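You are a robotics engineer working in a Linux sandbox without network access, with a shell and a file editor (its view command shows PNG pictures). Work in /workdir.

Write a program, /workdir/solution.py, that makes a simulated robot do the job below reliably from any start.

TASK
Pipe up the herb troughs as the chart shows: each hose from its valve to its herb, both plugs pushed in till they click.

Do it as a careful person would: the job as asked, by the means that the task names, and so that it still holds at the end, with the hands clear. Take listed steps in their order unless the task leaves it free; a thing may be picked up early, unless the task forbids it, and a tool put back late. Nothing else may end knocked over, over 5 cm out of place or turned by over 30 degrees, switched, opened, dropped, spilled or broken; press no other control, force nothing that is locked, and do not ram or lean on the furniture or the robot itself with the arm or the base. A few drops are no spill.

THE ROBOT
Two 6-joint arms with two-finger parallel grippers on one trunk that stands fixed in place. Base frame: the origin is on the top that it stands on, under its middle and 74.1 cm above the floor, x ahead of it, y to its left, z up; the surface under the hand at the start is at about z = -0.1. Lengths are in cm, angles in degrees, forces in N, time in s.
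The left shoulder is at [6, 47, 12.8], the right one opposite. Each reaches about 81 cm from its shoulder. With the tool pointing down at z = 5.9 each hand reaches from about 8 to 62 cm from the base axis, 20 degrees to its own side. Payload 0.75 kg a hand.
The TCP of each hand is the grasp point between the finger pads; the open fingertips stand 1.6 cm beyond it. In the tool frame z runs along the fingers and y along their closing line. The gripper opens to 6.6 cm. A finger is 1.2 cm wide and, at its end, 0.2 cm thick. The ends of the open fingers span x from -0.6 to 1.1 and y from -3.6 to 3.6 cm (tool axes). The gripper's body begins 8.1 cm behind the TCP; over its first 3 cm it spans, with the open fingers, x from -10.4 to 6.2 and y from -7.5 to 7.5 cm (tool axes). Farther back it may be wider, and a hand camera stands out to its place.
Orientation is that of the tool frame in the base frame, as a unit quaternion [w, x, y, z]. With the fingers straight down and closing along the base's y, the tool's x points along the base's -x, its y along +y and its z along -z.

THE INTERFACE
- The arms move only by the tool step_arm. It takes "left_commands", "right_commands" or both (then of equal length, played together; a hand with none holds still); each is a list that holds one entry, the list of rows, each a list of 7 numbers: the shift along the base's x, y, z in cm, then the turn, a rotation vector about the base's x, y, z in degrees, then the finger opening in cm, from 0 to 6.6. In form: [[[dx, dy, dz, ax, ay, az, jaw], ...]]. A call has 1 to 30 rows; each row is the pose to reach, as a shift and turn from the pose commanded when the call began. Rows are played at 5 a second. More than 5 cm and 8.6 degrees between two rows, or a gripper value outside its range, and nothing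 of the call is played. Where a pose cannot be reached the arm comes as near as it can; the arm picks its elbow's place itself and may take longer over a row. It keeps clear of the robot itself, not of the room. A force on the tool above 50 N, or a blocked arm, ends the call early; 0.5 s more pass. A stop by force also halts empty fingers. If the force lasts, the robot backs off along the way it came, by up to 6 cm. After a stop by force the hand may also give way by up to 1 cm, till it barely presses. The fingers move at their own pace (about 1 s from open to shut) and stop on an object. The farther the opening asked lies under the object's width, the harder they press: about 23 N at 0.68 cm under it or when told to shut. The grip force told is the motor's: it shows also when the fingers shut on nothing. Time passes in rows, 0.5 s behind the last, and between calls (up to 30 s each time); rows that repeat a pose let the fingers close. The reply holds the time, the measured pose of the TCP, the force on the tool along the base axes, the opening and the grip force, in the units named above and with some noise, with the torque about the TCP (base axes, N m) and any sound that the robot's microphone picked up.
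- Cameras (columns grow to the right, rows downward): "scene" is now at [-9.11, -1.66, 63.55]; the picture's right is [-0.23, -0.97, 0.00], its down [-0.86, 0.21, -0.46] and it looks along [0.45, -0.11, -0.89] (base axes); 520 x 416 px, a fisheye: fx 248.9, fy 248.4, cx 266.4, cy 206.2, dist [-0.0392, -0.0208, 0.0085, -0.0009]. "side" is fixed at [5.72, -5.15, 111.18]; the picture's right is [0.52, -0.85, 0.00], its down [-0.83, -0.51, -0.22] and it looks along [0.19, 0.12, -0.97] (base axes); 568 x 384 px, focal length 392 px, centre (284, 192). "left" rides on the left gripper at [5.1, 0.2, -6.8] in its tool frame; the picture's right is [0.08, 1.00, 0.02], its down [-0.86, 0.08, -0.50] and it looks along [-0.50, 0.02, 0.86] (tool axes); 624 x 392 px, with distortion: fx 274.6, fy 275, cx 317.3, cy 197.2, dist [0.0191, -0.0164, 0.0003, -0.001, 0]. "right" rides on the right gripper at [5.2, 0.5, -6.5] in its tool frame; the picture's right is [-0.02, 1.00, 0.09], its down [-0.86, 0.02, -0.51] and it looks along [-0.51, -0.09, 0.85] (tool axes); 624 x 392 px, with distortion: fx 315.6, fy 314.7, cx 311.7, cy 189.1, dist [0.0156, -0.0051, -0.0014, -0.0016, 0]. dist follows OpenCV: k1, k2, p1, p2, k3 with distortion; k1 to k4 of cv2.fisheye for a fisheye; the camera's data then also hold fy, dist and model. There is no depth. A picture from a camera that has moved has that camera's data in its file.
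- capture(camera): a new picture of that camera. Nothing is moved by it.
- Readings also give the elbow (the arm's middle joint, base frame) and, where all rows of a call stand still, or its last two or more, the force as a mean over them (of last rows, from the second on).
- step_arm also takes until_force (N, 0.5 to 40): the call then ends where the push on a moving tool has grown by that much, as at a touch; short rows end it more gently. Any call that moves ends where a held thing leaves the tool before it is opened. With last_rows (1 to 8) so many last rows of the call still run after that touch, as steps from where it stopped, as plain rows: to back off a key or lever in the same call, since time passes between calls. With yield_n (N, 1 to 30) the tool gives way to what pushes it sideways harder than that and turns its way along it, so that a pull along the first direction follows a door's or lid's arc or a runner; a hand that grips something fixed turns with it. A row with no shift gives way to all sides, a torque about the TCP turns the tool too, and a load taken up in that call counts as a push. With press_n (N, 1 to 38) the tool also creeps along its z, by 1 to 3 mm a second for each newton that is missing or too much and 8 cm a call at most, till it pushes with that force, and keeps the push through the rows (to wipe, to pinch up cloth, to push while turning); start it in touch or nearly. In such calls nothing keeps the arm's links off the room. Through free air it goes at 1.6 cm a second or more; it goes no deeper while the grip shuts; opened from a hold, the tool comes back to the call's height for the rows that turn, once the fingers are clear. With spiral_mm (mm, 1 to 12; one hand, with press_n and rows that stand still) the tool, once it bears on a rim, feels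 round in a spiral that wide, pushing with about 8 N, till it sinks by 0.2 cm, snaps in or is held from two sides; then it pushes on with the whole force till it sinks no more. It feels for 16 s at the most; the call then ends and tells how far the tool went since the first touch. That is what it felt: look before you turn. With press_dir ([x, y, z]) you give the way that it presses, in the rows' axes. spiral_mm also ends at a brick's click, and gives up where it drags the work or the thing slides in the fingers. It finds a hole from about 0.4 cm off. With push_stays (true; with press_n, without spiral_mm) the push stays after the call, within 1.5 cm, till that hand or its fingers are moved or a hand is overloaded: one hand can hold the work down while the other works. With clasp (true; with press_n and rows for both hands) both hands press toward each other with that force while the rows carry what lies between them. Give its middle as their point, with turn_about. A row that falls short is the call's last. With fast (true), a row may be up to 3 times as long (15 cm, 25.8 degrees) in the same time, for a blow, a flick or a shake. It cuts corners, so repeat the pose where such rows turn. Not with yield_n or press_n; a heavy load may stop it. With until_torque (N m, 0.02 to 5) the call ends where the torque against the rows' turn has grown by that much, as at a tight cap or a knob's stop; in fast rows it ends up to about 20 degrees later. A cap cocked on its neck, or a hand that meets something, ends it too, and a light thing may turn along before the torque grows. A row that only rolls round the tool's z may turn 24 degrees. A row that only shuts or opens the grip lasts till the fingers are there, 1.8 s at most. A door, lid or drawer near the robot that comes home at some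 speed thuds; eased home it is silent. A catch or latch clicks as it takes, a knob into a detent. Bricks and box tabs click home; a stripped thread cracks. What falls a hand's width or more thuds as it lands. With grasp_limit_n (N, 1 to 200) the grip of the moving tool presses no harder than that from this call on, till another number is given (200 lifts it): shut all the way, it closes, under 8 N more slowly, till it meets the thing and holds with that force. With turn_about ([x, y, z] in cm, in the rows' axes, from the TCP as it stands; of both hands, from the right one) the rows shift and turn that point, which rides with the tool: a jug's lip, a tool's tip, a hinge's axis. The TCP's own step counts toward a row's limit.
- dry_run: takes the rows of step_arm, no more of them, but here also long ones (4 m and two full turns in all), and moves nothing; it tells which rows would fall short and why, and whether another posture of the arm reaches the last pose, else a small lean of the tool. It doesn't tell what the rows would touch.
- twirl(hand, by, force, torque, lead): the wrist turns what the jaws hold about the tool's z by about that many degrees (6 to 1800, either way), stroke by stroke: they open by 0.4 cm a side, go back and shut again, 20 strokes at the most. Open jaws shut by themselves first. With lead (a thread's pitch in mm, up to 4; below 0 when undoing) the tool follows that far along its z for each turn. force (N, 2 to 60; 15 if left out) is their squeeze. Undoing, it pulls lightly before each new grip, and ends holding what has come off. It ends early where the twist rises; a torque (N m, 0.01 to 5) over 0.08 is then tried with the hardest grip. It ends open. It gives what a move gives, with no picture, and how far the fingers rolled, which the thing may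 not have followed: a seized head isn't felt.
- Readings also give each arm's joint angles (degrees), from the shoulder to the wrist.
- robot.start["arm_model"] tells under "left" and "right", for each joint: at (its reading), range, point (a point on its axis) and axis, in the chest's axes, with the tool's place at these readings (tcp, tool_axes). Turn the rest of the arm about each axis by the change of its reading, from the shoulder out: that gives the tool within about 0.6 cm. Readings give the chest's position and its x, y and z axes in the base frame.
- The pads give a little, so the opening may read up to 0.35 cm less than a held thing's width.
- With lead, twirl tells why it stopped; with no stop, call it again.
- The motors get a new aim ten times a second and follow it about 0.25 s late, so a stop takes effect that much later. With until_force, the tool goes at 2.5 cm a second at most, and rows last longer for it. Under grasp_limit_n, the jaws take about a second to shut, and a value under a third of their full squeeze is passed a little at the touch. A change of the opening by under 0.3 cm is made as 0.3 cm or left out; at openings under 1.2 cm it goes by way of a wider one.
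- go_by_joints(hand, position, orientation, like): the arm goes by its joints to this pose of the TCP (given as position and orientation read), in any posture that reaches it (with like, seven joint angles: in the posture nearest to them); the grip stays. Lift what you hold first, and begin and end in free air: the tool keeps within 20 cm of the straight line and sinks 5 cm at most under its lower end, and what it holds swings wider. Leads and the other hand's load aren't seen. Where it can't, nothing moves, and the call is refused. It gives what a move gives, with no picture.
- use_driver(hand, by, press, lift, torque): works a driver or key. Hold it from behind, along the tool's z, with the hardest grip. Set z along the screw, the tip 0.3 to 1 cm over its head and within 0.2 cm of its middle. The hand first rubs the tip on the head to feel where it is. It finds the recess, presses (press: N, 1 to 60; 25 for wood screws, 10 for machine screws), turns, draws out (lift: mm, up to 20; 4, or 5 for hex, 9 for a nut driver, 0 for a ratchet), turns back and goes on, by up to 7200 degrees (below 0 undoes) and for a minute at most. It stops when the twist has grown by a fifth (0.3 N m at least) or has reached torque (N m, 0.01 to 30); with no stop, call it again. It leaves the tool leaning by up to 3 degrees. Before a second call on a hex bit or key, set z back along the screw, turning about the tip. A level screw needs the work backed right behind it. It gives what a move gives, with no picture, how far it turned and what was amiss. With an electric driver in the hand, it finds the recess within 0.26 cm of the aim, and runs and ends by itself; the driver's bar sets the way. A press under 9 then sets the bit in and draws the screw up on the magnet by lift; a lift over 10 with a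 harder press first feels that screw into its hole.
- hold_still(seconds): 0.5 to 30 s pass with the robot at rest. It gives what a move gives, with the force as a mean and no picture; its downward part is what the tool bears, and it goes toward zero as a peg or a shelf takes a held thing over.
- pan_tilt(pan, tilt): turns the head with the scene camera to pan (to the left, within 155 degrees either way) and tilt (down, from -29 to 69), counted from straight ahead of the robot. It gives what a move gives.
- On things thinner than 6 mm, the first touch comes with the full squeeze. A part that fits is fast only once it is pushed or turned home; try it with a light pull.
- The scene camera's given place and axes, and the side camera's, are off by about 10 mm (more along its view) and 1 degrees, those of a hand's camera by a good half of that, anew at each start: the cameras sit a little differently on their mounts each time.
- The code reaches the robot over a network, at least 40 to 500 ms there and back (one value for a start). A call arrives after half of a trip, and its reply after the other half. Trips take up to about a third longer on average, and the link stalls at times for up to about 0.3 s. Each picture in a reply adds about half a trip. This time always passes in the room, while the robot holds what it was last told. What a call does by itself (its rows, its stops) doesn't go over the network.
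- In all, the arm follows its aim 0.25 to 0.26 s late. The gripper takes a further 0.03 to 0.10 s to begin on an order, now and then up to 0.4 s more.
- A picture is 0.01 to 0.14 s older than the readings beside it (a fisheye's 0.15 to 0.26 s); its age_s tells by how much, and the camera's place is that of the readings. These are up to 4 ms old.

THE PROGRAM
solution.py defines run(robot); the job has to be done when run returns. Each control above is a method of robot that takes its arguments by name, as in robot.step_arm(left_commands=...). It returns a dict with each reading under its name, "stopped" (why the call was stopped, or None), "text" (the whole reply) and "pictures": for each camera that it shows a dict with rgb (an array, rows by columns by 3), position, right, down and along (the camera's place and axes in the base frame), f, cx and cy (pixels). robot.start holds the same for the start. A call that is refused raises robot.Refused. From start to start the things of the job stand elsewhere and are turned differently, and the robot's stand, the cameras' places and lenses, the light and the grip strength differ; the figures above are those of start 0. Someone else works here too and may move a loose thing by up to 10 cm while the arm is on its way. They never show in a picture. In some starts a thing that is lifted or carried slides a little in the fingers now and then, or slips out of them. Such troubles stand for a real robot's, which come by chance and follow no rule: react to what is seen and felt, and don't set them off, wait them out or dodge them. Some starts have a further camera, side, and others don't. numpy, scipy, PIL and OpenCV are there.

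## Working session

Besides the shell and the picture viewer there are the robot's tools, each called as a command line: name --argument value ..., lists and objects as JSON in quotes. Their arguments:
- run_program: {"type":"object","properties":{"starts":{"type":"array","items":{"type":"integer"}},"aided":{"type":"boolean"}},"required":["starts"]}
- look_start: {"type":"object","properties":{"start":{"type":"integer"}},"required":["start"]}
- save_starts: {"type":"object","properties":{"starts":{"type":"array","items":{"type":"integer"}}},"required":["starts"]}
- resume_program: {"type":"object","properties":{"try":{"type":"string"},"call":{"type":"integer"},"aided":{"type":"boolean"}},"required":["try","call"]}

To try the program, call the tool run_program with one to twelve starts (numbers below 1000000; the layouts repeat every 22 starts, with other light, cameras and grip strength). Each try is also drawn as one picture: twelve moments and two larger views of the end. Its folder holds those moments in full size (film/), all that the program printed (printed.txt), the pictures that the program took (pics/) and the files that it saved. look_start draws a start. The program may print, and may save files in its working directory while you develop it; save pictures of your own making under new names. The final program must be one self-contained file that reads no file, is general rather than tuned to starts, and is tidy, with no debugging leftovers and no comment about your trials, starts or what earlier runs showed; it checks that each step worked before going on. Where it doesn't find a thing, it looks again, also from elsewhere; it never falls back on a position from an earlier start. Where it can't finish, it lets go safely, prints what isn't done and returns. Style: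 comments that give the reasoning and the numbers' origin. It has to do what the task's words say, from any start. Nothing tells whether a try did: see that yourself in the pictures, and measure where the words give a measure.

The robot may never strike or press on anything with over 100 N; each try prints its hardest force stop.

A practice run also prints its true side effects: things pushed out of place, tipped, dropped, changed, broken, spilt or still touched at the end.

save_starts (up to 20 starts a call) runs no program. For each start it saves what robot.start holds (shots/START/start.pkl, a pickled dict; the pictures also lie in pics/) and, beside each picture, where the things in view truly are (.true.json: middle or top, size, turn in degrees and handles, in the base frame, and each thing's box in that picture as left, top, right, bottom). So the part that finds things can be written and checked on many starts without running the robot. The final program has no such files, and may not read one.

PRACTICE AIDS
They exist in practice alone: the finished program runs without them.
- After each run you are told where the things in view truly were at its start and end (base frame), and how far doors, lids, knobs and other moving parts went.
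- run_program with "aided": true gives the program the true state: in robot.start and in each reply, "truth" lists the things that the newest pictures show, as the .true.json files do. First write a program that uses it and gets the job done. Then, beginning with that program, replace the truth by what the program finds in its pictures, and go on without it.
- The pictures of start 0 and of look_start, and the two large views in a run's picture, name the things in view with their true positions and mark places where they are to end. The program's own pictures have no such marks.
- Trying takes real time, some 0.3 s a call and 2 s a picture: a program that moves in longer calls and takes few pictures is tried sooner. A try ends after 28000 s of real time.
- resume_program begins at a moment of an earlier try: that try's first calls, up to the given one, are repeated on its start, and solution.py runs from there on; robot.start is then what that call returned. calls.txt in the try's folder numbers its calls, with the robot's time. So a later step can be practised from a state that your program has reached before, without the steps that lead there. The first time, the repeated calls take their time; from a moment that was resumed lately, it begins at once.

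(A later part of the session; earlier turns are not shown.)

```bash
cd /workdir; cat parts/60_job.py
```

```text
# ---------------------------------------------------------------------------
# Looking round
# ---------------------------------------------------------------------------
class End:
    """One of the ten connections to make."""

    def __init__(self, colour, box, y):
        self.colour, self.box, self.y = colour, box, y
        self.clicked = False
        self.pulled = False     # its plug has just been pulled clear by the hose
        self.setbacks = self.misses = 0
        self.tried = []         # the grips (arm, tilt) with which it was brought to the socket

    def __str__(self):
        return f"the {self.colour} plug at the {self.box.name}"

    @property
    def filled(self):
        return self.y in self.box.filled

    @filled.setter
    def filled(self, filled):
        (self.box.filled.add if filled else self.box.filled.discard)(self.y)

    @property
    def margin(self):
        """The room to leave round the hand when taking its plug; less once nothing else has worked."""
        return MARGIN * ramp(self.setbacks, 5, 2)

    @contextlib.contextmanager
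    def supposed(self, filled):
        """Plans as if the socket were filled, or free."""
        truly, self.filled = self.filled, filled
        yield
        self.filled = truly

    def seat(self, depth=SEATED):
        """Where the barrel's middle is when the spigot's end is that deep in the socket."""
        return self.box.world([depth - TIP - FACE, self.y, SOCKET_Z])

    def aim(self, depth):
        """Where to steer the spigot's end (in, left, up); after a miss, a little off."""
        return np.r_[depth, [(0, 0), (0, 0.15), (0, -0.15), (0.15, 0), (-0.15, 0)][self.misses % 5]]


class Site:
    """The robot at its table, and what it knows about the things there."""

    def __init__(self, robot):
        self.robot, self.belief = robot, Belief()
        self.arms = [Arm(robot, name, self.belief) for name in ("left", "right")]
        self.head = self.belief.add(0, CAMERA_ERROR)
        self.troughs = [Box(self.belief, "long trough", 11.79, (7.59, 0.0, -7.59)),
                        Box(self.belief, "short trough", 8.51, (4.28, -4.28))]
        self.block = Box(self.belief, "valve block", 9.59, (7.62, 3.81, 0.0, -3.81, -7.62))
        self.boxes = [*self.troughs, self.block]
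        for box, other in itertools.permutations(self.boxes, 2):
            box.others.append(other)
        self.chart, self.plug = Chart(self.belief), Plug(self.belief)
        self.planner = Planner(self.boxes, self.chart, self.plug)
        self.ends, self.scene = [], None

    @staticmethod
    def rest_pose(arm, tilt=10):
        """High and to the side, out of the scene camera's and the other arm's way."""
        return np.array([32.0, 38.0 * arm.side, 28.0]), attitude(0, tilt)

    def park(self, arm):
        rest = self.rest_pose(arm)
        if norm(arm.pose()[0] - rest[0]) < 4:
            return
        for _ in range(16):
            try:
                if arm.pose()[0][2] < self.belief.table + 4:
                    arm.move(*backed(*arm.pose()))
                self.planner.go(arm, rest)
                return arm.anchor()
            except Setback:     # it is close to something, or its wrist is awkwardly bent
                with contextlib.suppress(Setback, self.robot.Refused):
                    if arm.pose()[0][2] > 24 and min(self.planner.clearance(arm, [arm.q])) > 2:
                        return arm.anchor(rest)
                with contextlib.suppress(Setback):
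                    self.planner.back_off(arm)
        raise Setback(f"the {arm.name} arm cannot get clear")

    def use(self, arm):
        """Only one arm works at a time."""
        self.park(self.arms[arm is self.arms[0]])
        return arm

    def nearer_arm(self, place):
        return self.arms[int(place[1] < 0)]

    def find_fingers(self, arm):
        """Swings the arm aside above all things, and learns how its camera sits,
        from the fingertips against the table."""
        arm.move(*self.rest_pose(arm), via=[(arm.pose()[0] * [1, 1, 0] + 28 * UP, arm.pose()[1])])
        arm.anchor()
        for jaw in (JAW_OPEN, JAW):
            arm.set_jaw(jaw)
            for tilt in (-15, -25, -5):
                arm.move(*self.rest_pose(arm, tilt))
                if learn(arm.look(), Fingers(arm), met=0.8):
                    break
        arm.move(*self.rest_pose(arm))

    def table_top(self, view):
        """The scene picture's pixels in which something may stand on the table."""
        origin, axes = self.chart.frame()
        along = np.linspace(-57, 57, 9)
        outline = np.vstack([cuboid([3 - origin[0]], along, [-Chart.RAISED]), cuboid([12], along, [-6])])
        board = self.chart.world(cuboid([0], np.linspace(-22, 22, 5), [0, 31]))
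        return view.fill(origin + outline @ turn([0, 0, yaw_of(axes[:, 0])]).T) & ~view.fill(board, 1)

    def open_ground(self, view):
        """The pixels in which a loose plug may lie."""
        allowed = ~view.hidden if view.arm else self.table_top(view)
        parts = [box.world(part) for box in self.boxes for part in box.bulk]
        parts += [self.chart.world(cuboid([0, 12], [15 * side, 19.5 * side], [-13.5, 0])) for side in (1, -1)]
        parts += [end.seat() + 1.15 * Plug.BARREL @ end.box.frame()[1].T for end in self.ends if end.filled]
        for corners in parts:
            if ((corners - view.p) @ view.rot[:, 2]).min() > 1:
                allowed = allowed & ~view.fill(corners, 2)
        return allowed

    def look_over(self):
        """Takes a scene picture with the arms out of the way, and finds anew
        whatever is not where it was. Tells whether chart and boxes all show."""
        for arm in self.arms:
            self.park(arm)
        view = self.scene = View(self.robot.capture(camera="scene")["pictures"]["scene"], self.belief, self.head)
        if Fit(view, self.chart).met < 0.6 and not self.chart.locate(view):
            return False
        allowed, found = self.table_top(view), []
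        for box in self.boxes:
            found.append(box.locate(view, allowed))
            allowed &= ~view.fill(box.world(np.vstack(box.bulk)), 1)
        return all(found)

    def aim_camera(self, arm, point, yaw, tilt, distance):
        """Brings a point into the picture's upper half, where no finger is, as nearly
        from the given direction as the arm can manage. Tells whether it could."""
        sight = arm.camera[0] + distance * unit(np.array([-0.33, 0.0, 1.0]))
        options = []
        for change in cuboid([0, -15, 15, -35, 35, -60, 60], [0, -10, 10, -20, 22, -35], [0]):
            rot = attitude(yaw + change[0], tilt + change[1])
            goal = point - rot @ sight, rot
            options.append((self.planner.rate(arm, [goal]) + norm(change / [30, 15, 1]), goal))
        for cost, goal in cheapest(options)[:6]:
            via = self.planner.route(arm, goal)
            if via is not None:
                self.use(arm).move(*goal, via=via)
                return True
        return False

    def survey(self, arm, box):
        """Measures a box from several sides, which also calibrates the arm, and reads its labels."""
        found = 0
        for y, yaw, tilt, distance in [(0, 0, 35, 26), (3, 15, 42, 20), (-3, -15, 30, 20),
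                                       (0, 0, 45, 30), (6, 0, 35, 22), (-6, 0, 35, 22)]:
            if self.aim_camera(arm, box.world([-FACE, y, LABEL_Z]), box.yaw + yaw, tilt, distance):
                view = arm.look()
                if learn(view, box, met=0.7, seen=45):
                    box.read_labels(view)
                    found += 1
            if found >= 3 and len(box.labels) == len(box.sockets):
                return
        if not found or len(box.labels) < len(box.sockets):
            raise Setback(f"the labels on the {box.name} cannot be read")

    def prepare(self):
        """Finds the chart and the boxes, and works out which plug goes where."""
        for arm in self.arms:
            if self.scene is None:
                self.find_fingers(arm)
        for pan, tilt in ((0, 52), (-12, 47), (12, 57)):    # each shows the chart and the whole table
            self.robot.pan_tilt(pan=pan, tilt=tilt)
            self.robot.hold_still(seconds=0.5)              # the fisheye's pictures lag
            if self.look_over():
                break
        else:
            raise Setback("the chart and the boxes are not all to be seen")
        colours, digits, words = self.chart.read(self.scene)
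        for arm, box in itertools.product(self.arms, self.boxes):
            if box is self.block or arm is self.nearer_arm(box.frame()[0]):
                self.survey(arm, box)
        # The chart's numbers and words are matched with those on the boxes as pictures.
        for prints, boxes in ((digits, [self.block]), (words, self.troughs)):
            sockets = [(box, y) for box in boxes for y in box.sockets]
            likeness = [[printed @ box.labels[y] for box, y in sockets] for printed in prints]
            matches = linear_sum_assignment(likeness, maximize=True)[1]
            self.ends += [End(colour, *sockets[k]) for colour, k in zip(colours, matches)]

    def clutter(self, places, yaw):
        """How much lies where the fingers come down beside a plug, from 0 to 1."""
        beside = cuboid(np.linspace(-1.5, 1.5, 5), [-1.8, -1.3, 1.3, 1.8], [0]) @ turn([0, 0, yaw]).T
        shade = self.scene.sample(self.scene.rgb.min(axis=2), places[..., None, :] + beside)
        return ramp(shade, 0.8, 0.4).mean(axis=-1)

    def inspect(self, arm, colour, place):
        """Measures the plug that was sighted at place from above. Returns that
        picture, or None if the plug is not there."""
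        if not self.aim_camera(arm, place, 0, 0, 21):
            return None
        view = arm.look()
        ground = self.open_ground(view)
        plugs = find_plugs(view, colour, ground & view.fill(place + cuboid([-4, 4], [-4, 4], [0])))
        for at, yaw in sorted(plugs, key=lambda plug: norm(plug[0] - place)):
            guesses = []
            # A hose across it can mislead, and its ends look alike but for the hose.
            for more in (0, 180, 45, -135, -45, 135, 90, -90):
                self.plug.expect(colour, at, yaw + more)
                fit = Fit(view, self.plug)
                x, y, z, way, _ = fit.values(self.plug.pose)
                middle = view.on_level(view.project([x, y, z + self.belief.table]), at[2])[0]
                guesses.append((fit.met + 0.3 * trace_hose(view, ground, middle, way, 3)[1].mean(), way))
                if len(guesses) > 1 and max(guesses)[0] > 1.1:
                    break
            self.plug.expect(colour, at, max(guesses)[1])
            # On bare table between hoses the fit has to stray far to meet any edges.
            fit = best_fit(view, self.plug)
            if norm(fit.z) < 3.5 and fit.accept(met=0.4):
                return view
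        return None

    def search(self, end):
        """Goes over the table with the hands' cameras, for a plug that the scene
        camera does not show. Returns its picture from above."""
        spots = cuboid([14, 28, 41, 52], [-38, -12, 12, 38], [self.belief.table])
        for spot in spots[np.argsort(norm(spots - end.seat(-8)))]:
            arm = self.nearer_arm(spot)
            if self.aim_camera(arm, spot, 0, 0, 30):
                view = arm.look_wide()
                for place, _ in find_plugs(view, end.colour, self.open_ground(view)):
                    view = self.inspect(arm, end.colour, place)
                    if view:
                        return view
        raise Setback("the plug is nowhere to be seen")

    def measure_depth(self, end):
        """How deep a plug is in the socket, seen from above; None if none is there."""
        for yaw, tilt in ((0, 12), (25, 25), (-25, 25)):
            arms = sorted(self.arms, key=lambda arm: arm is not self.nearer_arm(end.seat(-10)))
            arm = next((arm for arm in arms if self.aim_camera(arm, end.seat(), end.box.yaw + yaw, tilt, 18)), None)
            if arm is None:
                continue
            view = arm.look()
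            self.belief.loosen(end.box.pose, 0.1 * Box.SWAY)
            learn(view, end.box, met=0.5)
            self.plug.expect(end.colour, end.seat(), end.box.yaw, (0.3, 0.3, 0.15, 3, 3))
            if learn(view, self.plug, met=0.5):
                # A picture tells distance poorly, but the socket's height is known.
                at = view.on_level(view.project(self.plug.place), end.seat()[2])[0]
                return (at - end.seat(0)) @ heading(end.box.yaw)
        return None


# ---------------------------------------------------------------------------
# Taking plugs up and putting them down
# ---------------------------------------------------------------------------
# The way to a socket: the hand's roll about the plug, and the spigot's depth and height where the carry ends.
Approach = collections.namedtuple("Approach", "strain roll standoff lift")


class Handling(Site):
    BARRED = 20     # the strain counted for a socket that no hand can get at

    def __init__(self, robot):
        super().__init__(robot)
        self.approaches, self.planned_for = {}, 0.0     # kept while the boxes stay in these poses

    def twin(self, end):
        """The connection at the other end of the same hose."""
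        return next(other for other in self.ends if other.colour == end.colour and other is not end)

    def neighbours(self, end):
        """The connections that are within a finger's reach of this one."""
        return [other for other in self.ends if other.box is end.box and 0 < abs(other.y - end.y) < 5]

    def approach(self, arm, end, tilt):
        """The best way to a socket with a grip of that tilt. Rolling the hand about
        the plug brings the wrist nearer to the shoulder, or away from a neighbour.
        It needs 10 degrees either way to twist, better 20."""
        def pose(roll, depth=SEATED, lift=0.0):
            return grip_pose(end.seat(depth) + lift * UP, end.box.yaw, tilt, roll)

        def rated(cost, roll, standoff, lift):
            # The socket shows best from afar and above, but another box may stand there.
            cramped = 8 * ramp(self.planner.gaps(end.seat(standoff - TIP)[None])[0], 2.5, 0)
            strain = self.planner.rate(arm, [pose(roll, standoff, lift), pose(roll, standoff + 0.5), pose(roll)], 0)
            return Approach(cost + 0.5 * strain + cramped + 0.7 * (4 + standoff) + 0.3 * (CARRY - lift), roll, standoff, lift)

        poses = np.array([self.belief.x[box.pose] for box in self.boxes])
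        if (abs(poses - self.planned_for) > 0.5 * Box.SWAY).any():
            self.approaches, self.planned_for = {}, poses
        key = arm, end, tilt, *(other.filled for other in self.neighbours(end))
        if key not in self.approaches:
            with end.supposed(filled=False):
                rolls = np.arange(-60, 61, 10)
< truncated lines 300-701 >
..._click, end.filled = end.clicked, False    # for planning, its own plug is no obstacle
        end.box.note_home()
        try:
            # Should a click go unheard, the plug is deep and withstands a pull.
            depth = SEATED if self.press_home(arm, end, roll) else self.draw_out(arm, end)
            end.clicked = depth > SEATED - 0.2
        except Setback as setback:      # leave it, rather than drag the box about by it
            print(f"{end}: {setback}")
            depth, end.clicked = self.tip(end)[0], arm.heard_click
        end.filled = end.clicked or depth > 0.1
        return end.filled

    def leave(self, arm, end, approach):
        """Lets go of a plug in its socket, and backs off without catching its hose."""
        self.let_go(arm)
        (p, rot), axis = arm.pose(), heading(end.box.yaw)
        arm.move(p + approach.standoff * axis + approach.lift * UP, rot,
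                 via=[backed(p, rot, 0.6 * approach.lift)], pace=0.4, push=GENTLY)
        if not end.clicked:
            raise Setback("the plug is stuck short of the click")

    def held_approach(self, arm, end):
        """The way to the socket for the plug as it now sits in the fingers."""
        approach = self.approach(arm, end, self.plug.tilt)
        if approach.strain == np.inf:
            self.approaches = {}
            raise Setback("the socket cannot be reached with this grip")
        return approach

    def connect(self, arm, end):
        """Carries the held plug to its socket and pushes it home."""
        tilt, approach = self.plug.tilt, self.held_approach(arm, end)
        goal = self.plug_pose(end.seat(approach.standoff) + approach.lift * UP, end.box.yaw, approach.roll)
        if not self.carry(arm, end, goal):
            raise Setback("there is no free way to the socket")
        seen, _ = self.sight_socket(arm, end, slip=1.5, shove=0.1)
        for _ in range(3):
            if not self.grip_is_sound() or abs(self.plug.tilt - tilt) > 12:
                raise Setback("the plug has slid in the fingers")
            self.line_up(arm, end, approach, seen)
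            if self.work_in(arm, end, approach.roll):
                return self.leave(arm, end, approach)
            end.misses += 1
            approach = self.held_approach(arm, end)
        raise Setback("the plug does not go in")

    def reseat(self, end):
        """Takes a new grip on a plug in its socket, which has not clicked or whose box has strayed."""
        if self.measure_depth(end) is None:
            end.filled = end.clicked
            raise Setback("the plug is not to be seen in its socket")
        grips = self.grips_for(end)
        if not grips:
            raise Setback("the socket cannot be reached")
        _, arm, tilt = grips[0]
        approach = self.approach(arm, end, tilt)
        self.grip(arm, tilt, roll=approach.roll)
        if not self.work_in(arm, end, approach.roll):
            raise Setback("the plug has to be put in anew")
        self.leave(arm, end, approach)

    def block_pose(self, side, tilt, change=(0, 0, 0)):
        """The hand's pose on one end of the valve block, above the sockets; unlike a trough, its
        green part fits between the fingers. Wrist and jaws give, so it lags their turn by 11 degrees."""
        with self.block.supposed(change):
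            rot = attitude(self.block.yaw - 90 * side + np.clip(change[2], -11, 11), tilt)
            return self.block.world([-FACE / 2, 7.5 * side, 6.5]) - FINGER_END * rot[:, 2], rot

    def block_grip(self, change):
        """(arm, side, tilt) of a grip by which the valve block's pose can be changed so, or None."""
        def strain(arm, side, tilt):
            poses = [backed(*self.block_pose(side, tilt, share * change), by) for share in (0, 1) for by in (8, 0)]
            return self.planner.without(self.block).rate(arm, poses, MARGIN / 2) + abs(tilt - 25) / 20

        grips = itertools.product(self.arms, SIGNS, range(-5, 56, 10))
        return next((option[1:] for option in cheapest((strain(*grip), *grip) for grip in grips)), None)

    def make_room(self, ends):
        """Should one of these sockets be cramped, chooses the least shift of
        the valve block that opens the way to all. Tells whether it chose one."""
        def serves(aside, strain):
            change = block.way_back - block.aside + aside
            with block.supposed(change):
                opens = (self.planner.without(block).gaps(block.world(rim)).min() > MARGIN
                         and all(self.least_strain(end) < strain for end in ends))
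            return opens and self.block_grip(change)

        block, ends = self.block, sorted(ends, key=self.least_strain, reverse=True)
        # At a strain of 10 the hand all but grazes a box. A shift that fell short is made good sooner.
        cramped = 7.5 if block.aside.any() else 10
        if self.least_strain(ends[0]) > cramped and block.setbacks < self.PATIENCE / 2:
            block.note_home()
            rim = cuboid(4.8 * SIGNS, (block.half_length + 0.7) * np.linspace(-1, 1, 15), [1])
            asides = sorted(cuboid([0, 3.5, -3.5], [0, 3.5, -3.5], [0, 17, -17, 34, -34]), key=lambda aside: norm(aside / Box.SWAY))
            for strain, aside in itertools.product((4.5, 6, cramped), asides):
                if serves(aside, strain):
                    block.aside = aside
                    return True
        return False

    def shift(self, block, arm, *grip):
        """Slides the valve block to where it should be, and measures it there."""
        self.planner.go(self.use(arm), backed(*self.block_pose(*grip), 8))
        arm.set_jaw(JAW_OPEN)
        try:
            for by in (6, 3):
                learn(arm.look(), block, met=0.6)
                arm.settle(*backed(*self.block_pose(*grip), by))
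            arm.move(*self.block_pose(*grip), pace=0.3, push=GENTLY)
            arm.set_jaw(FACE - 1)
            if abs(arm.opening - FACE) > 0.5:
                raise Setback("the fingers did not get round it")
            goal = self.block_pose(*grip, block.way_back)
            arm.move(*goal, pace=0.25, push=GENTLY)
            lag = (goal[0] - arm.pose()[0]) * [1, 1, 0]
            arm.move(goal[0] + min(norm(lag), 1.5) * unit(lag), goal[1], pace=0.25, push=GENTLY)
            self.belief.reset(block.pose, block.home + block.aside, Box.SWAY)
        finally:
            self.let_go(arm, JAW_OPEN)
            arm.move(*backed(*arm.pose(), 8), push=GENTLY)
            arm.set_jaw(JAW)
        self.look_over()
        self.survey(arm, block)

    def place_block(self, ends):
        """Shifts the valve block if that opens the way to these sockets, or
        back when it has strayed or none is left. Tells whether it tried."""
        block = self.block
        block.aside = block.aside * bool(ends)
        misplaced = ends and self.make_room(ends) or block.stray > self.STRAYED
        grip = misplaced and block.setbacks < self.PATIENCE and self.block_grip(block.way_back)
        if grip:
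            block.setbacks += 0.7
            self.attempt(self.shift, block, *grip)
            block.aside = block.aside - block.way_back      # there it is to stay for now
        return bool(grip)

    def handle(self):
        """The connection by whose plug a box that has strayed can best be drawn back, if any."""
        options = []
        for box in self.boxes:
            ends = [end for end in self.ends if end.box is box and end.clicked and end.setbacks < self.PATIENCE]
            if box.stray > self.STRAYED:
                before = [(self.least_strain(end), end.seat()) for end in ends]
                with box.supposed(box.way_back):
                    options += [(strain + self.least_strain(end) + end.setbacks - norm(end.seat() - seat), end)
                                for end, (strain, seat) in zip(ends, before) if strain < self.BARRED]
        return next((option[1] for option in cheapest(options)), None)

    def fetch(self, end, place, arm):
        """Brings the plug that was sighted at place to its socket, or else to where it can be taken better."""
        view = place is not None and self.inspect(arm, end.colour, place) or self.search(end)
        self.planner.tether = self.twin(end).seat(-5) if self.twin(end).filled else None
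        crowding, run_up, draw_back, crossed = self.way_in(view)
        place, yaw = self.plug.place, yaw_of(self.plug.way)
        direct = self.plan(end, place, yaw)
        grip = direct or self.any_grip(end, place, yaw)
        # A hose right across the fingers' place is a crowding of about 1. One that
        # merely crosses the plug mostly slides off, so that gets a try.
        hemmed_in = crowding > 0.1 or end.setbacks >= 1 and (crossed or run_up > 1)
        end.pulled = (grip is None or hemmed_in and not end.pulled) and self.pull_clear(view.arm, end)
        if end.pulled or not direct:
            end.setbacks += 0.4     # so that this cannot go on for ever
        if end.pulled:
            return
        if grip is None:
            raise Setback("the plug cannot be taken as it lies")
        self.grip(*grip, run_up, crowded=crowding > 0.1)
        self.lift(grip[0], draw_back)
        if direct:
            end.tried.append(grip)
            self.connect(grip[0], end)
        else:
            self.lay_down(grip[0], end)

    def candidates(self):
        """(cost, end, place, yaw) for the loose plugs in the scene picture, the most promising first."""
        sighted, allowed = [], self.open_ground(self.scene)
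        for colour in COLOURS:
            ends = sorted((e for e in self.ends if e.colour == colour and not e.filled), key=lambda e: e.seat()[1])
            plugs = find_plugs(self.scene, colour, allowed, len(ends))
            # The right plug goes to the right socket, so that the hose gets no loop.
            plugs.sort(key=lambda plug: plug[0][1])
            if len(plugs) == 1:
                ends.sort(key=lambda e: norm(e.seat() - plugs[0][0]))
            sighted += [(end, *plug, ends) for end, plug in zip(ends, plugs)]
        options = []
        for end, place, yaw, ends in sighted:
            # Short carries disturb least.
            effort = np.mean([norm(e.seat() - at) + 30 * self.clutter(at, way) for e, at, way, _ in sighted if e in ends])
            # Before its sockets a hose hangs in the air, where it bars the way to other plugs.
            hanging = np.array([[e.seat(depth) for depth in range(0, -13, -2)] for e in ends])
            barred = sum((ramp(norm((hanging - at)[..., :2]), 5.5, 2.5) * [35, 35, 35, 25, 15, 8, 5]).max()
                         for other, at, *_ in sighted if other not in ends)
            # While one plug is carried the other creeps towards the boxes and under
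            # other hoses, so the one that has less room goes first.
            room = min(self.planner.gaps(place[None])[0], 12) - 25 * self.clutter(place, yaw) + 2 * end.box.is_trough
            cost = effort + barred + room + 12 * end.setbacks - 30 * end.pulled
            options.append((cost, end, place, yaw))
        return cheapest(options)

    def next_step(self, ends):
        """(end, place, arm): best a plug that can go straight in, else any in sight, else one to search for."""
        hindrances = [max(self.hindrance(end), 1.5) for end in ends]
        ends = [end for end, hindrance in zip(ends, hindrances) if hindrance == min(hindrances)]
        ends = [end for end in ends if end.setbacks < min(other.setbacks for other in ends) + 3]
        # A plug that is left lying gets under the later hoses. So a hose that is
        # begun gets finished, and none is begun that cannot be finished at once.
        ends = ([end for end in ends if self.twin(end).filled] or [end for end in ends if self.twin(end) in ends] or ends)
        options = [option[1:] for option in self.candidates() if option[1] in ends]
        for end, place, yaw in options:
            grip = self.plan(end, place, yaw)
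            if grip:
                return end, place, grip[0]
        for end, place, _ in options:
            return end, place, self.nearer_arm(place)
        return min(ends, key=lambda end: end.setbacks), None, None

    def check_plugs(self):
        """Looks whether the plugs are still home: a tug on a hose may have drawn one."""
        for end in sorted((end for end in self.ends if end.clicked), key=lambda end: end.seat(-10)[1]):
            depth = self.measure_depth(end)
            end.clicked = depth is not None and depth > SEATED - 0.3    # it is measured to about 1 mm

    def attempt(self, step, subject, *arguments):
        """Takes a step for a connection or a box, and frees the hand if it fails."""
        try:
            step(subject, *arguments)
        except Setback as setback:
            print(f"{subject}: {setback}")
            subject.setbacks += 1
            if self.plug.arm and subject.filled:
                self.let_go(self.plug.arm)
            elif self.plug.arm:
                self.lay_down(self.plug.arm, subject)

    def advance(self):
        """Takes the next step; tells whether there was one left."""
        self.look_over()
        ends = [end for end in self.ends if not end.clicked and end.setbacks < self.PATIENCE]
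        if self.place_block(ends):
            return True
        handle, unlatched = self.handle(), [end for end in ends if end.filled]
        reachable = [end for end in ends if self.grips_for(end)]
        if unlatched:
            self.attempt(self.reseat, unlatched[0])
        elif handle:
            handle.setbacks += 3
            self.attempt(self.reseat, handle)
        elif reachable:
            self.attempt(self.fetch, *self.next_step(reachable))
        elif ends:
            print(f"{ends[0]}: the socket cannot be reached")
            ends[0].setbacks = self.PATIENCE
        else:
            return False
        return True

    def work(self):
        """Connects plug after plug, until a last look finds nothing more to do."""
        for _ in range(50):     # mostly 12 to 20 steps are needed
            if not self.advance():
                self.check_plugs()
                if not self.advance():
                    return


def run(robot):
    job = Job(robot)
    for _ in range(3):
        try:
            if not job.ends:
                job.prepare()
            job.work()
            break
        except (Setback, robot.Refused) as setback:
            print(f"Interrupted: {setback}")
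    for arm in job.arms:
        with contextlib.suppress(Setback, robot.Refused):
            if job.plug.arm is arm:
                job.let_go(arm)
            job.park(arm)
    missing = [str(end) for end in job.ends if not end.clicked] if job.ends else ["all plugs"]
    missing += [f"putting the {box.name} back" for box in job.boxes if box.stray > 5]
    print("Not done: " + ", ".join(missing) if missing else "All hoses are connected.")
```

```bash
cd /workdir; sed -n 300,702p parts/60_job.py
```

```text
                seated = np.array([self.planner.rate(arm, [pose(roll)], 0) for roll in rolls])
                costs = (ndimage.maximum_filter(seated, 3) + 0.3 * ndimage.maximum_filter(seated.clip(0, 4), 5)
                         + (rolls / 30) ** 2)
                options = [rated(cost, roll, standoff, lift) for cost, roll in cheapest(zip(costs[1:-1], rolls[1:-1]))[:3]
                           for standoff, lift in ((-4, CARRY), (-4, 0.7), (-2.3, 2))]
            self.approaches[key] = min(options, default=Approach(np.inf, 0, 0, 0))
        return self.approaches[key]

    def grip_strain(self, end, place, yaw, arm, tilt):
        """The strain of coming down on a lying plug and lifting it."""
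        p, rot = grip_pose(place, yaw, tilt)
        poses = [(p - back * heading(yaw) + lift * UP, rot) for back, lift in ((4, 8), (2, 3), (0, 0), (0, 7))]
        return self.planner.rate(arm, poses, end.margin)

    def grips_for(self, end):
        """(strain, arm, tilt) of the grips that serve for pushing the plug in, the easiest first.
        At 35 degrees the camera sights well along the plug, and the fingers still clear the table."""
        grips = itertools.product(self.arms, (35, 28, 42, 22, 17, 48))
        return cheapest((self.approach(arm, end, tilt).strain + ((tilt - 35) / 14) ** 2 + end.tried.count((arm, tilt))
                         + norm(end.seat() - arm.shoulder) / 30, arm, tilt) for arm, tilt in grips)

    def plan(self, end, place, yaw):
        """(arm, tilt) of a grip that serves both for picking the plug up and for pushing it in.
        A strained arm shakes the box, so it had better hand the plug over to the other."""
        grips = self.grips_for(end)
        options = [(strain + self.grip_strain(end, place, yaw, arm, tilt), arm, tilt)
                   for strain, arm, tilt in grips if strain < grips[0][0] + max(2.5, 3 * end.setbacks - 3)]
        return next((option[1:] for option in cheapest(options)), None)

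    def least_strain(self, end):
        return min([self.BARRED] + [grip[0] for grip in self.grips_for(end)])

    def hindrance(self, end):
        """By how much the plug, once it is in, would strain the way to the free sockets beside it."""
        free = [other for other in self.neighbours(end) if not other.filled]
        with end.supposed(filled=True):
            hindered = sum(map(self.least_strain, free))
        return hindered - sum(map(self.least_strain, free))

    def any_grip(self, end, place, yaw):
        """(arm, tilt) of a grip that at least serves to lay the plug down elsewhere."""
        grips = itertools.product(self.arms, (20, 10, 0, 30, -15, 45, -30))
        options = [(self.grip_strain(end, place, yaw, arm, tilt) + abs(tilt - 15) / 20, arm, tilt) for arm, tilt in grips]
        return next((option[1:] for option in cheapest(options)), None)

    def in_the_way(self, view):
        """The pixels that show hoses, or plugs other than the inspected one."""
        black = (view.rgb.max(axis=2) < 0.33) & ~view.masks[self.plug.colour]
        for part in (Plug.SPIGOT, Plug.SLEEVE):
            black &= ~view.fill(self.plug.world(part), 2)
        coloured = np.any([view.masks[colour] for colour in COLOURS if colour != "white"], axis=0)
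        return (black | coloured & ~view.fill(self.plug.world(Plug.BARREL), 4)) & self.open_ground(view)

    def way_in(self, view):
        """(crowding, run_up, draw_back, crossed) for the inspected plug: how much hose (cm
        across) lies where the fingers best come down, how far behind the plug that is,
        how far the plug must be drawn back to get it out from under a hose, and whether
        one crosses behind the fingers. Hoses over the plug's front can be pushed off;
        one behind it would shove the plug away."""
        along, across = np.arange(-4.5, 3.3, 0.25), np.arange(-1.6, 1.65, 0.1)
        spots = self.plug.place + cuboid(along, across, [0]) @ turn([0, 0, yaw_of(self.plug.way)]).T
        taken = 0.1 * view.sample(self.in_the_way(view), spots).reshape(len(along), -1)
        foreign = np.maximum(taken.sum(axis=1) - 0.1 - 0.65 * (along < -2), 0)      # less its own hose
        crowding = foreign + taken[:, abs(across) > 0.85].sum(axis=1)
        options = [(crowding[abs(along + back) < 1].mean(), back) for back in np.arange(0, 2.6, 0.5)]
        crowding, run_up = min(options, key=lambda option: option[0] + 0.06 * option[1])
        crossings = along[(foreign > 0.15) & (along > -run_up)]
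        crossed = 0.25 * foreign[along <= -run_up].sum() > 0.5      # a whole crossing covers 1 square cm
        return crowding, run_up, 3.5 - crossings.min() if len(crossings) else 0.0, crossed

    def follow_plug(self, view):
        """Measures the lying plug again; the fingers may have stirred it through a hose."""
        if not self.plug.follow(view, [0.03, 0.03, 0.01, 1, 0.5], [0.8, 0.6, 0.05, 8, 3], met=0.4):
            raise Setback("the plug has moved")

    def check_grip(self, view, slip=1.0):
        """Measures how the plug sits in the fingers; it may have slid."""
        drift = slip * np.array([0.08, 0.02, 0.08, 1.5, 3])
        if view.arm.opening < 1.0 or not self.plug.follow(view, drift, [0.3, 0.05, 0.3, 2, 10], met=0.5):
            raise Setback("the plug is not to be seen in the fingers")
        self.plug.hide(view)

    def grip_is_sound(self):
        """The pads reach under the plug's axis, and stop short of its front."""
        (place, axes), (p, rot) = self.plug.frame(), self.plug.arm.pose()
        toe, heel = (p + np.array([[-0.4, 0, FINGER_END], [0.6, 0, FINGER_END]]) @ rot.T - place) @ axes
        return (toe[2] + heel[2]) / 2 < -0.03 and toe[0] < 1.4 and heel[0] > -1.1

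    def is_snagged(self, view):
        """Whether another hose lies across the held barrel: even in the deepest shade
        no more than 3 % of that is about as black as its sleeve."""
        barrel, sleeve, hose = (view.fill(self.plug.world(part)) for part in (Plug.BARREL, Plug.SLEEVE, Plug.HOSE))
        value, shown = blur(view.rgb.max(axis=2), 1), ~widen(~barrel | sleeve | hose, 2)
        return sleeve.any() and (value[shown] < 1.5 * np.median(value[sleeve])).sum() > 0.06 * shown.sum()

    def grip(self, arm, tilt, run_up=0.0, roll=0.0, crowded=False):
        """Steers the fingers round the inspected plug by the hand's camera, and shuts them.
        Among hoses they come down hardly wider than the barrel, so as to part them from it."""
        def pose(back=0.0, lift=0.0):
            at, yaw = self.plug.place, yaw_of(self.plug.way)
            at[2] = max(at[2], self.belief.table + BODY_R - 0.35)   # the table is known to about 3 mm
            return grip_pose(at - back * heading(yaw) + lift * UP, yaw, tilt, roll, np.clip(pitch_of(self.plug.way), -15, 8))

        self.planner.go(self.use(arm), pose(run_up + 4, 8))
        for back, lift in ((1.5, 4), (0.6, 1.8)):
            self.follow_plug(arm.look())
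            arm.move(*pose(run_up + back, lift), pace=0.5)
        self.follow_plug(arm.look())
        arm.settle(*pose(run_up + 0.5, 1.5))
        if run_up or crowded:
            with arm.opened(2 * BODY_R + 0.3 if crowded else JAW):
                arm.move(*pose(run_up, 0.3), pace=0.25, push=GENTLY)
            arm.move(*pose(min(run_up, 0.3), 0.2), pace=0.25, push=GENTLY)
            self.follow_plug(arm.look())
        for _ in range(3):
            arm.move(*pose(), pace=0.25, push=GENTLY)
            self.follow_plug(arm.look())
            if (abs(arm.pose()[0] - pose()[0]) < [0.25, 0.25, 0.1]).all():
                break
        if norm(arm.pose()[0] - pose()[0]) > 0.7:
            raise Setback("the fingers do not get round the plug")
        arm.set_jaw(0)
        self.plug.take(arm)
        if not 1.0 < arm.opening < 1.6:     # the barrel reads about 1.25 cm
            raise Setback("the fingers did not shut on the plug alone")

    def lift(self, arm, draw_back):
        p, rot = arm.pose()
        p = p - draw_back * heading(yaw_of(self.plug.way))
        arm.move(p + 2.5 * UP, rot, via=[(p + 0.4 * UP, rot)], pace=0.5)
        view = arm.look()
        self.check_grip(view)
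        if not self.grip_is_sound():
            raise Setback("the plug sits badly in the fingers")
        if self.is_snagged(view):
            raise Setback("another hose has got between the fingers")
        arm.move(p + (SOCKET_Z + CARRY - BODY_R) * UP, rot)

    def plug_pose(self, place, yaw, roll=0.0, pitch=0.0):
        """The hand's pose that brings the held plug there."""
        (at, axes), (p, rot) = self.plug.frame(), self.plug.arm.pose()
        change = plug_axes(yaw, pitch, roll) @ square_up(axes).T
        return place + change @ (p - at), change @ rot

    def carry(self, arm, end, goal):
        """Carries the held plug, if there is a free way; tells whether there was."""
        via = self.planner.route(arm, goal)
        if via is not None and not arm.tow([*via, goal], step=3, most=4 + end.setbacks):
            raise Setback("the plug's hose is caught")
        return via is not None

    def let_go(self, arm, jaw=JAW):
        with contextlib.suppress(Setback):
            arm.move(*arm.pose(), push=GENTLY)      # ease off first, or the hand would jump
        self.plug.arm = None
        arm.set_jaw(jaw)

    def spot_cost(self, spots, yaw):
        """How ill places suit a plug: near things, among hoses, or with its hose
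        taut, which would turn it. The shortest hose spans 26 cm with ease."""
        taut = np.maximum(self.planner.span(spots) - 26, 0)
        return 40 * (ramp(self.planner.gaps(spots), 8, 2) + self.clutter(spots, yaw)) + 3 * taut

    def carry_to_free_spot(self, arm, end):
        """Brings the held plug over a spot from which it can be taken for its socket."""
        here, options, drops = self.plug.place, [], []
        spots = here * [1, 1, 0] + cuboid(range(-24, 25, 3), range(-24, 25, 3), [self.belief.table + BODY_R])
        taker = next((grip[1] for grip in self.grips_for(end)), arm)
        far = np.maximum(norm(spots - taker.shoulder) - 54, 0)      # nearer, it can take a plug that points any way ahead
        for aside in (0, -35, 35):
            yaw = end.box.yaw / 2 + aside
            costs = (self.spot_cost(spots, yaw) + 40 * self.clutter(spots, yaw + 90) + abs(aside) / 12 + far
                     + 0.4 * norm(spots - end.seat(-12)) + 0.3 * norm(spots - here))
            options += zip(costs, spots, itertools.repeat(yaw))
        for cost, spot, yaw in cheapest(options)[:150]:
            # Coming in forwards straightens the hose behind the plug.
            poses = [self.plug_pose(spot - back * heading(yaw) + lift * UP, yaw) for back, lift in ((5, 7), (0, 3), (0, 0))]
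            if len(drops) < 12 and self.planner.rate(arm, poses) < 4 and self.plan(end, spot, yaw):
                # Let go, the plug may swing by some 30 degrees.
                drops.append((cost + sum(8 for swing in (-30, 30) if not self.plan(end, spot, yaw + swing)), *poses[:2]))
        for _, above, low in cheapest(drops):
            if self.carry(arm, end, above):
                return arm.move(*low)

    def lay_down(self, arm, end):
        """Puts the held plug on the table, and lets go."""
        with contextlib.suppress(Setback):
            if arm.opening > 0.8 and self.plug.place[2] > self.belief.table + 3.8:
                self.carry_to_free_spot(arm, end)
        with contextlib.suppress(Setback):
            p, rot = arm.pose()
            low = np.r_[p[:2], min(p[2], self.belief.table + 1.8)], rot
            if arm.opening > 0.8 and self.planner.rate(arm, [low]) < np.inf:
                arm.move(*low, pace=0.5, push=GENTLY)
        self.let_go(arm)

    def hose_grips(self, view):
        """(cost, place, yaw) of the best places to take the inspected plug's hose."""
        ground = self.open_ground(view)
        path, black = trace_hose(view, ground, self.plug.place, yaw_of(self.plug.way), 14)
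        taken, across = ~ground | self.in_the_way(view), cuboid([-0.25, 0, 0.25], np.arange(-1.6, 1.65, 0.1), [0])
        yaws = [yaw_of(way) for way in -ndimage.uniform_filter1d(np.gradient(path, axis=0), 3, axis=0)]
        widths = np.array([3.3 * view.sample(taken, at + across @ turn([0, 0, yaw]).T).mean() for at, yaw in zip(path, yaws)])
        grips = []
        for k in range(3, len(path) - 2):
            # A hose alone measures up to 0.6 cm. One that runs close beside it comes along,
            # and one that crosses farther back gets in the fingers' way.
            width, crossed = widths[k - 2:k + 3].max(), widths[k:k + 12].max() > 0.9
            if width < 1.5 and black[k - 1:k + 2].min() > 0.5 and black[:k].mean() > 0.5:
                grips.append((20 * ramp(width, 0.55, 1.0) + 10 * crossed + 0.2 * k, path[k], yaws[k]))
        return cheapest(grips)[:12]

    def plan_pull(self, view, end):
        """(arm, the hand's pose on the hose, its pose after the pull), or None."""
        def hand(place, yaw, tilt):
            # The fingertips are to touch the table, which is known to about 3 mm.
            rot = attitude(yaw, tilt)
            return np.r_[place[:2], self.belief.table - 0.15 + 0.6 * abs(rot[2, 0])] - FINGER_END * rot[:, 2], rot

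        options = []
        for cost, place, yaw in self.hose_grips(view)[::2]:
            holds = cheapest((self.planner.rate(arm, [backed(*hand(place, yaw + flip, tilt), by) for by in (7, 0)], end.margin)
                              + abs(tilt) / 15 + (arm is not view.arm), arm, flip, tilt)
                             for arm, flip, tilt in itertools.product(self.arms, (0, 180), (0, 20, -20, 40)))
            for (strain, *hold), length, bend in itertools.product(holds[:2], (4, 6, 8, 11, 14), (0, -25, 25, -50, 50, -75, 75)):
                goal = place - length * heading(yaw + bend)
                # The plug trails after the hand.
                trail = yaw_of(self.plug.place - goal)
                spot = goal + norm(self.plug.place - place) * heading(trail) + 0.3 * UP
                passing = self.clutter(np.linspace(place, goal, 6), yaw + bend).mean()
                taut = max(self.planner.span(goal) + norm(spot - goal) - 33, 0)
                options.append((cost + strain + self.spot_cost(spot[None], trail)[0] + 20 * passing + taut + 0.2 * length
                                + abs(bend) / 40, hold, place, yaw, goal, trail, spot))
        pulls = []
        for cost, (arm, flip, tilt), place, yaw, goal, trail, spot in cheapest(options)[:150]:
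            first, last = hand(place, yaw + flip, tilt), hand(goal, trail + flip, tilt)
            if len(pulls) < 12 and self.planner.rate(arm, [first, *between([first, last], 3, 20)], end.margin) < 6:
                pulls.append((cost + 8 * (self.plan(end, spot, trail) is None), arm, first, last))
        return next(((arm, first, last) for _, arm, first, last in cheapest(pulls)
                     if self.planner.route(arm, backed(*first, 7)) is not None), None)

    def pull_clear(self, arm, end):
        """Draws the inspected plug onto open ground by its hose; tells whether a way was found."""
        at, behind = self.plug.place, self.plug.place - 8 * heading(yaw_of(self.plug.way))
        if not self.aim_camera(arm, np.array([min(at[0], behind[0]), (at[1] + behind[1]) / 2, at[2]]), 0, 0, 26):
            return False
        view = arm.look_wide()
        learn(view, self.plug, met=0.4)
        pull = self.plan_pull(view, end)
        if pull is None:
            return False
        arm, (p0, r0), (p1, r1) = pull
        self.planner.go(self.use(arm), backed(p0, r0, 7))
        arm.settle(*backed(p0, r0, 2))
        arm.move(p0, r0, pace=0.25, push=GENTLY)
        with arm.opened(0):
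            if not arm.tow([(p0 + UP, r0), (p1 + UP, r1)], step=1.3, most=2.5 + end.setbacks, push=GENTLY):
                end.setbacks += 0.6     # the next pull is firmer
        return True


# ---------------------------------------------------------------------------
# Pushing plugs in, and the job as a whole
# ---------------------------------------------------------------------------
class Job(Handling):
    PATIENCE = 8        # setbacks after which a plug is given up
    STRAYED = 3.2       # a box is put back from here on, well before the 5 cm that it may be off
    SIGHT_ERROR = 0.08 * UP     # a spigot in its socket is measured that much above it

    def sight_socket(self, arm, end, slip=0.4, shove=0.02):
        """Measures plug and box in one picture; the box may have been shoved by so
        many cm. Returns whether it was made out, and where the spigot's end is."""
        view = arm.look()
        self.check_grip(view, slip)
        seen = end.box.follow(view, shove * Box.SWAY, 0.5 * Box.SWAY, met=0.55)
        return seen, self.tip(end)

    def tip(self, end):
        """The spigot's end from the socket's mouth: in, left, up."""
        return (self.plug.world([TIP, 0, 0]) - end.seat(TIP)) @ turn([0, 0, end.box.yaw]) - self.SIGHT_ERROR

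    def tip_pose(self, end, tip, roll):
        """The hand's pose that brings the spigot's end there, pointing into the socket.
        Once in, the plug takes its slope from the socket, give or take a degree;
        levelling it against that would only turn it in the fingers, more each time."""
        pitch = np.clip(pitch_of(self.plug.way), -1, 1.5) if tip[0] > 0.3 else 0.0
        place = end.seat(0) + turn([0, 0, end.box.yaw]) @ (tip + self.SIGHT_ERROR) - TIP * np.radians(pitch) * UP
        return self.plug_pose(place, end.box.yaw, roll, pitch)

    def line_up(self, arm, end, approach, seen):
        """Brings the spigot to the socket's mouth. The plug hides the socket for the
        last 1.5 cm; there the rest of the box's face guides it. Joints that
        keep their way are the most exact, so every correction also goes forward."""
        first = [approach.standoff + 0.5, *(depth for depth in (-2.3, -1.3, -0.7) if depth > approach.standoff + 0.5)]
        for depths in [first, (-0.4,)] + 2 * [(-1.7, -1.1, -0.7), (-0.4,)]:
            for depth in depths:
                arm.move(*self.tip_pose(end, end.aim(depth), approach.roll), pace=0.4)
                seen_before, (seen, tip) = seen, self.sight_socket(arm, end)
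                if depth < -1.2 and not (seen or seen_before):
                    raise Setback("the socket is not where it was")
            if norm((tip - end.aim(0))[1:]) < 0.14:     # the mouth is a funnel that catches from about 2 mm
                break
        if not self.grip_is_sound():
            raise Setback("the plug has slid in the fingers")
        arm.move(*self.tip_pose(end, end.aim(-0.05), approach.roll), pace=0.4, push=GENTLY)

    def twist(self, arm, box, pose, most, push, down=0.0):
        """Rolls the hand about the plug's axis and back to the pose, to either side by
        as much of most degrees as there is room for, and pushes along the axis and down (N).
        The strokes ease in and out, to shake the box less."""
        def rolled(angle):
            return pose[0] - lever + turn(angle * axis) @ lever, turn(angle * axis) @ pose[1]

        def is_free(angle):
            track = arm.chain.follow(arm.q, [pose, rolled(angle / 2), rolled(angle)])
            return (arm.chain.allows(track, 6) and arm.chain.stretch(track[-1]) < 60.2
                    and abs(track[-1] - track[0]).max() < 45        # a nearly straight wrist would have to spin
                    and (abs(angle) < 7 or self.planner.clearance(arm, track[-1:])[1] > 0
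                         and min(self.planner.without(box).clearance(arm, track[-1:], MARGIN / 2)) > 0))

        lever, axis, via = arm.pose()[0] - self.plug.place, heading(yaw_of(self.plug.way)), []
        angles = [next(filter(is_free, way * np.arange(abs(most), 0, -4)), 0) for way in np.sign([most, -most])]
        angles *= 1 + int(np.ptp(angles) < 25)
        for first, last in zip([0, *angles], [*angles, 0]):
            phases = np.linspace(0, np.pi, 3 + int(abs(last - first) / 3.7))[1:]
            via += map(rolled, first + (last - first) * (1 - np.cos(phases)) / 2)
        arm.move(*pose, via=via[:-1], pace=0.95, push=push * axis - down * UP)

    def draw_box(self, arm, end, roll):
        """Slides the box to where it should be by the held plug, which sticks in its
        socket even half way in, as long as it is not twisted."""
        box, strays = end.box, [np.inf] * 3
        while 0.5 < box.stray < strays[-3] - 0.3:       # as long as three steps still gain something
            strays.append(box.stray)
            tip, seat, step = self.tip(end), end.seat(), box.way_back * 0.7 / max(box.stray, 0.7)
            with box.supposed(step):
                pose, way = self.tip_pose(end, tip, roll), unit(end.seat() - seat)
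                is_free = self.planner.rate(arm, [pose], 0) < np.inf
            if tip[0] < 0.15 or not is_free:
                return
            arm.move(*pose, pace=0.3, push=2 * way)
            # The box has come as far as the plug.
            self.belief.x[box.pose] += step
            self.belief.x[box.pose[:2]] += (turn([0, 0, box.yaw]) @ (self.tip(end) - tip))[:2]
            self.sight_socket(arm, end, slip=1.0, shove=0.15)

    def press_home(self, arm, end, roll):
        """Twists the plug to and fro under a light push until it clicks; tells whether it did.

        A straight push takes about 15 N. A box may give way at half of that, and
        once it has slid it goes on sliding at 3 N; the other hand cannot reach the
        troughs to hold them. Twisted, the plug creeps in at 2 to 5 N. So the push
        grows only while the plug sticks. A box that slides is held down on the table
        through the plug, and is drawn back if it has gone far all the same.
        """
        box, push, hold, deepest, blind = end.box, 2.0, 0.0, -1.0, 0
        hand, seat, tilt, stray = arm.pose()[0], end.seat(), self.plug.tilt, box.stray
        for step in range(60):
            seen, tip = self.sight_socket(arm, end, slip=1.0, shove=0.04 + 0.5 * norm(arm.pose()[0] - hand))
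            # The deeper the plug, the more of the box the fingers hide, and the vaguer the measure.
            inside, off_axis = tip[0] > 0.1, norm(tip[1:]) > 0.4 + 0.4 * max(tip[0], 0)
            if tip[0] > 0.3 and not off_axis and box.stray > (1.5 if arm.heard_click else stray + 2.5):
                self.draw_box(arm, end, roll)
                tip, seat = self.tip(end), end.seat()
            hand, blind = arm.pose()[0], 0 if seen else blind + 1
            shoved = box.stray > stray + (2.5 if inside else 1.5)
            missed = off_axis or not inside and push > (5.5 if tip[0] > -0.1 else 3.5)
            at_stop = tip[0] > SEATED + 0.8 or push > (7 if tip[0] > SEATED - 0.1 else 12)
            if arm.heard_click or missed or shoved or at_stop or blind > 2:
                break
            # The spigot bears the more, the deeper it is; beyond 3.5 N the plug tips in the fingers and jams.
            bearable = np.clip(10 * tip[0], 0, 3.5)
            if (end.seat() - seat) @ heading(box.yaw) > 0.22:
                push = push if hold < bearable else max(push - 1, 2.0)
                hold, seat = hold + 1.5, end.seat()
            elif tip[0] < deepest + 0.03:
                push += 0.5 if push < 4 else 0.3
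            deepest = max(deepest, tip[0])
            # A plug that tips forward in the fingers shows that the arm is pulling it up.
            down = min(max(hold, 0.4 * (self.plug.tilt - tilt)), bearable)
            # Once the socket holds the spigot's end, the hand lines up with that, or it would wedge it.
            # The first twists are small, to let it find the mouth.
            aim = tip + [0.05, 0, 0] if inside else end.aim(0.1)
            self.twist(arm, box, self.tip_pose(end, aim, roll), (22 if inside or step > 1 else 8) * (-1) ** step, push, down)
        return arm.heard_click

    def draw_out(self, arm, end):
        """Twists the plug out again, since a plain pull would drag the box along.
        Returns how deep it still is."""
        p = arm.pose()[0]
        for _ in range(12):
            depth = self.sight_socket(arm, end, slip=1.0, shove=0.1 + 0.5 * norm(arm.pose()[0] - p))[1][0]
            (p, rot), axis = arm.pose(), heading(end.box.yaw)
            if depth < 0.1:
                arm.move(p - max(depth + 1.5, 0.5) * axis, rot, pace=0.3, push=GENTLY)
                break
            self.twist(arm, end.box, (p - 0.05 * axis, rot), 22, -2.5)
        return depth

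    def work_in(self, arm, end, roll):
        """Works the lined-up plug in. Tells whether it is in the socket now, clicked or stuck."""
        arm.heard_click, end.filled = end.clicked, False    # for planning, its own plug is no obstacle
        end.box.note_home()
```

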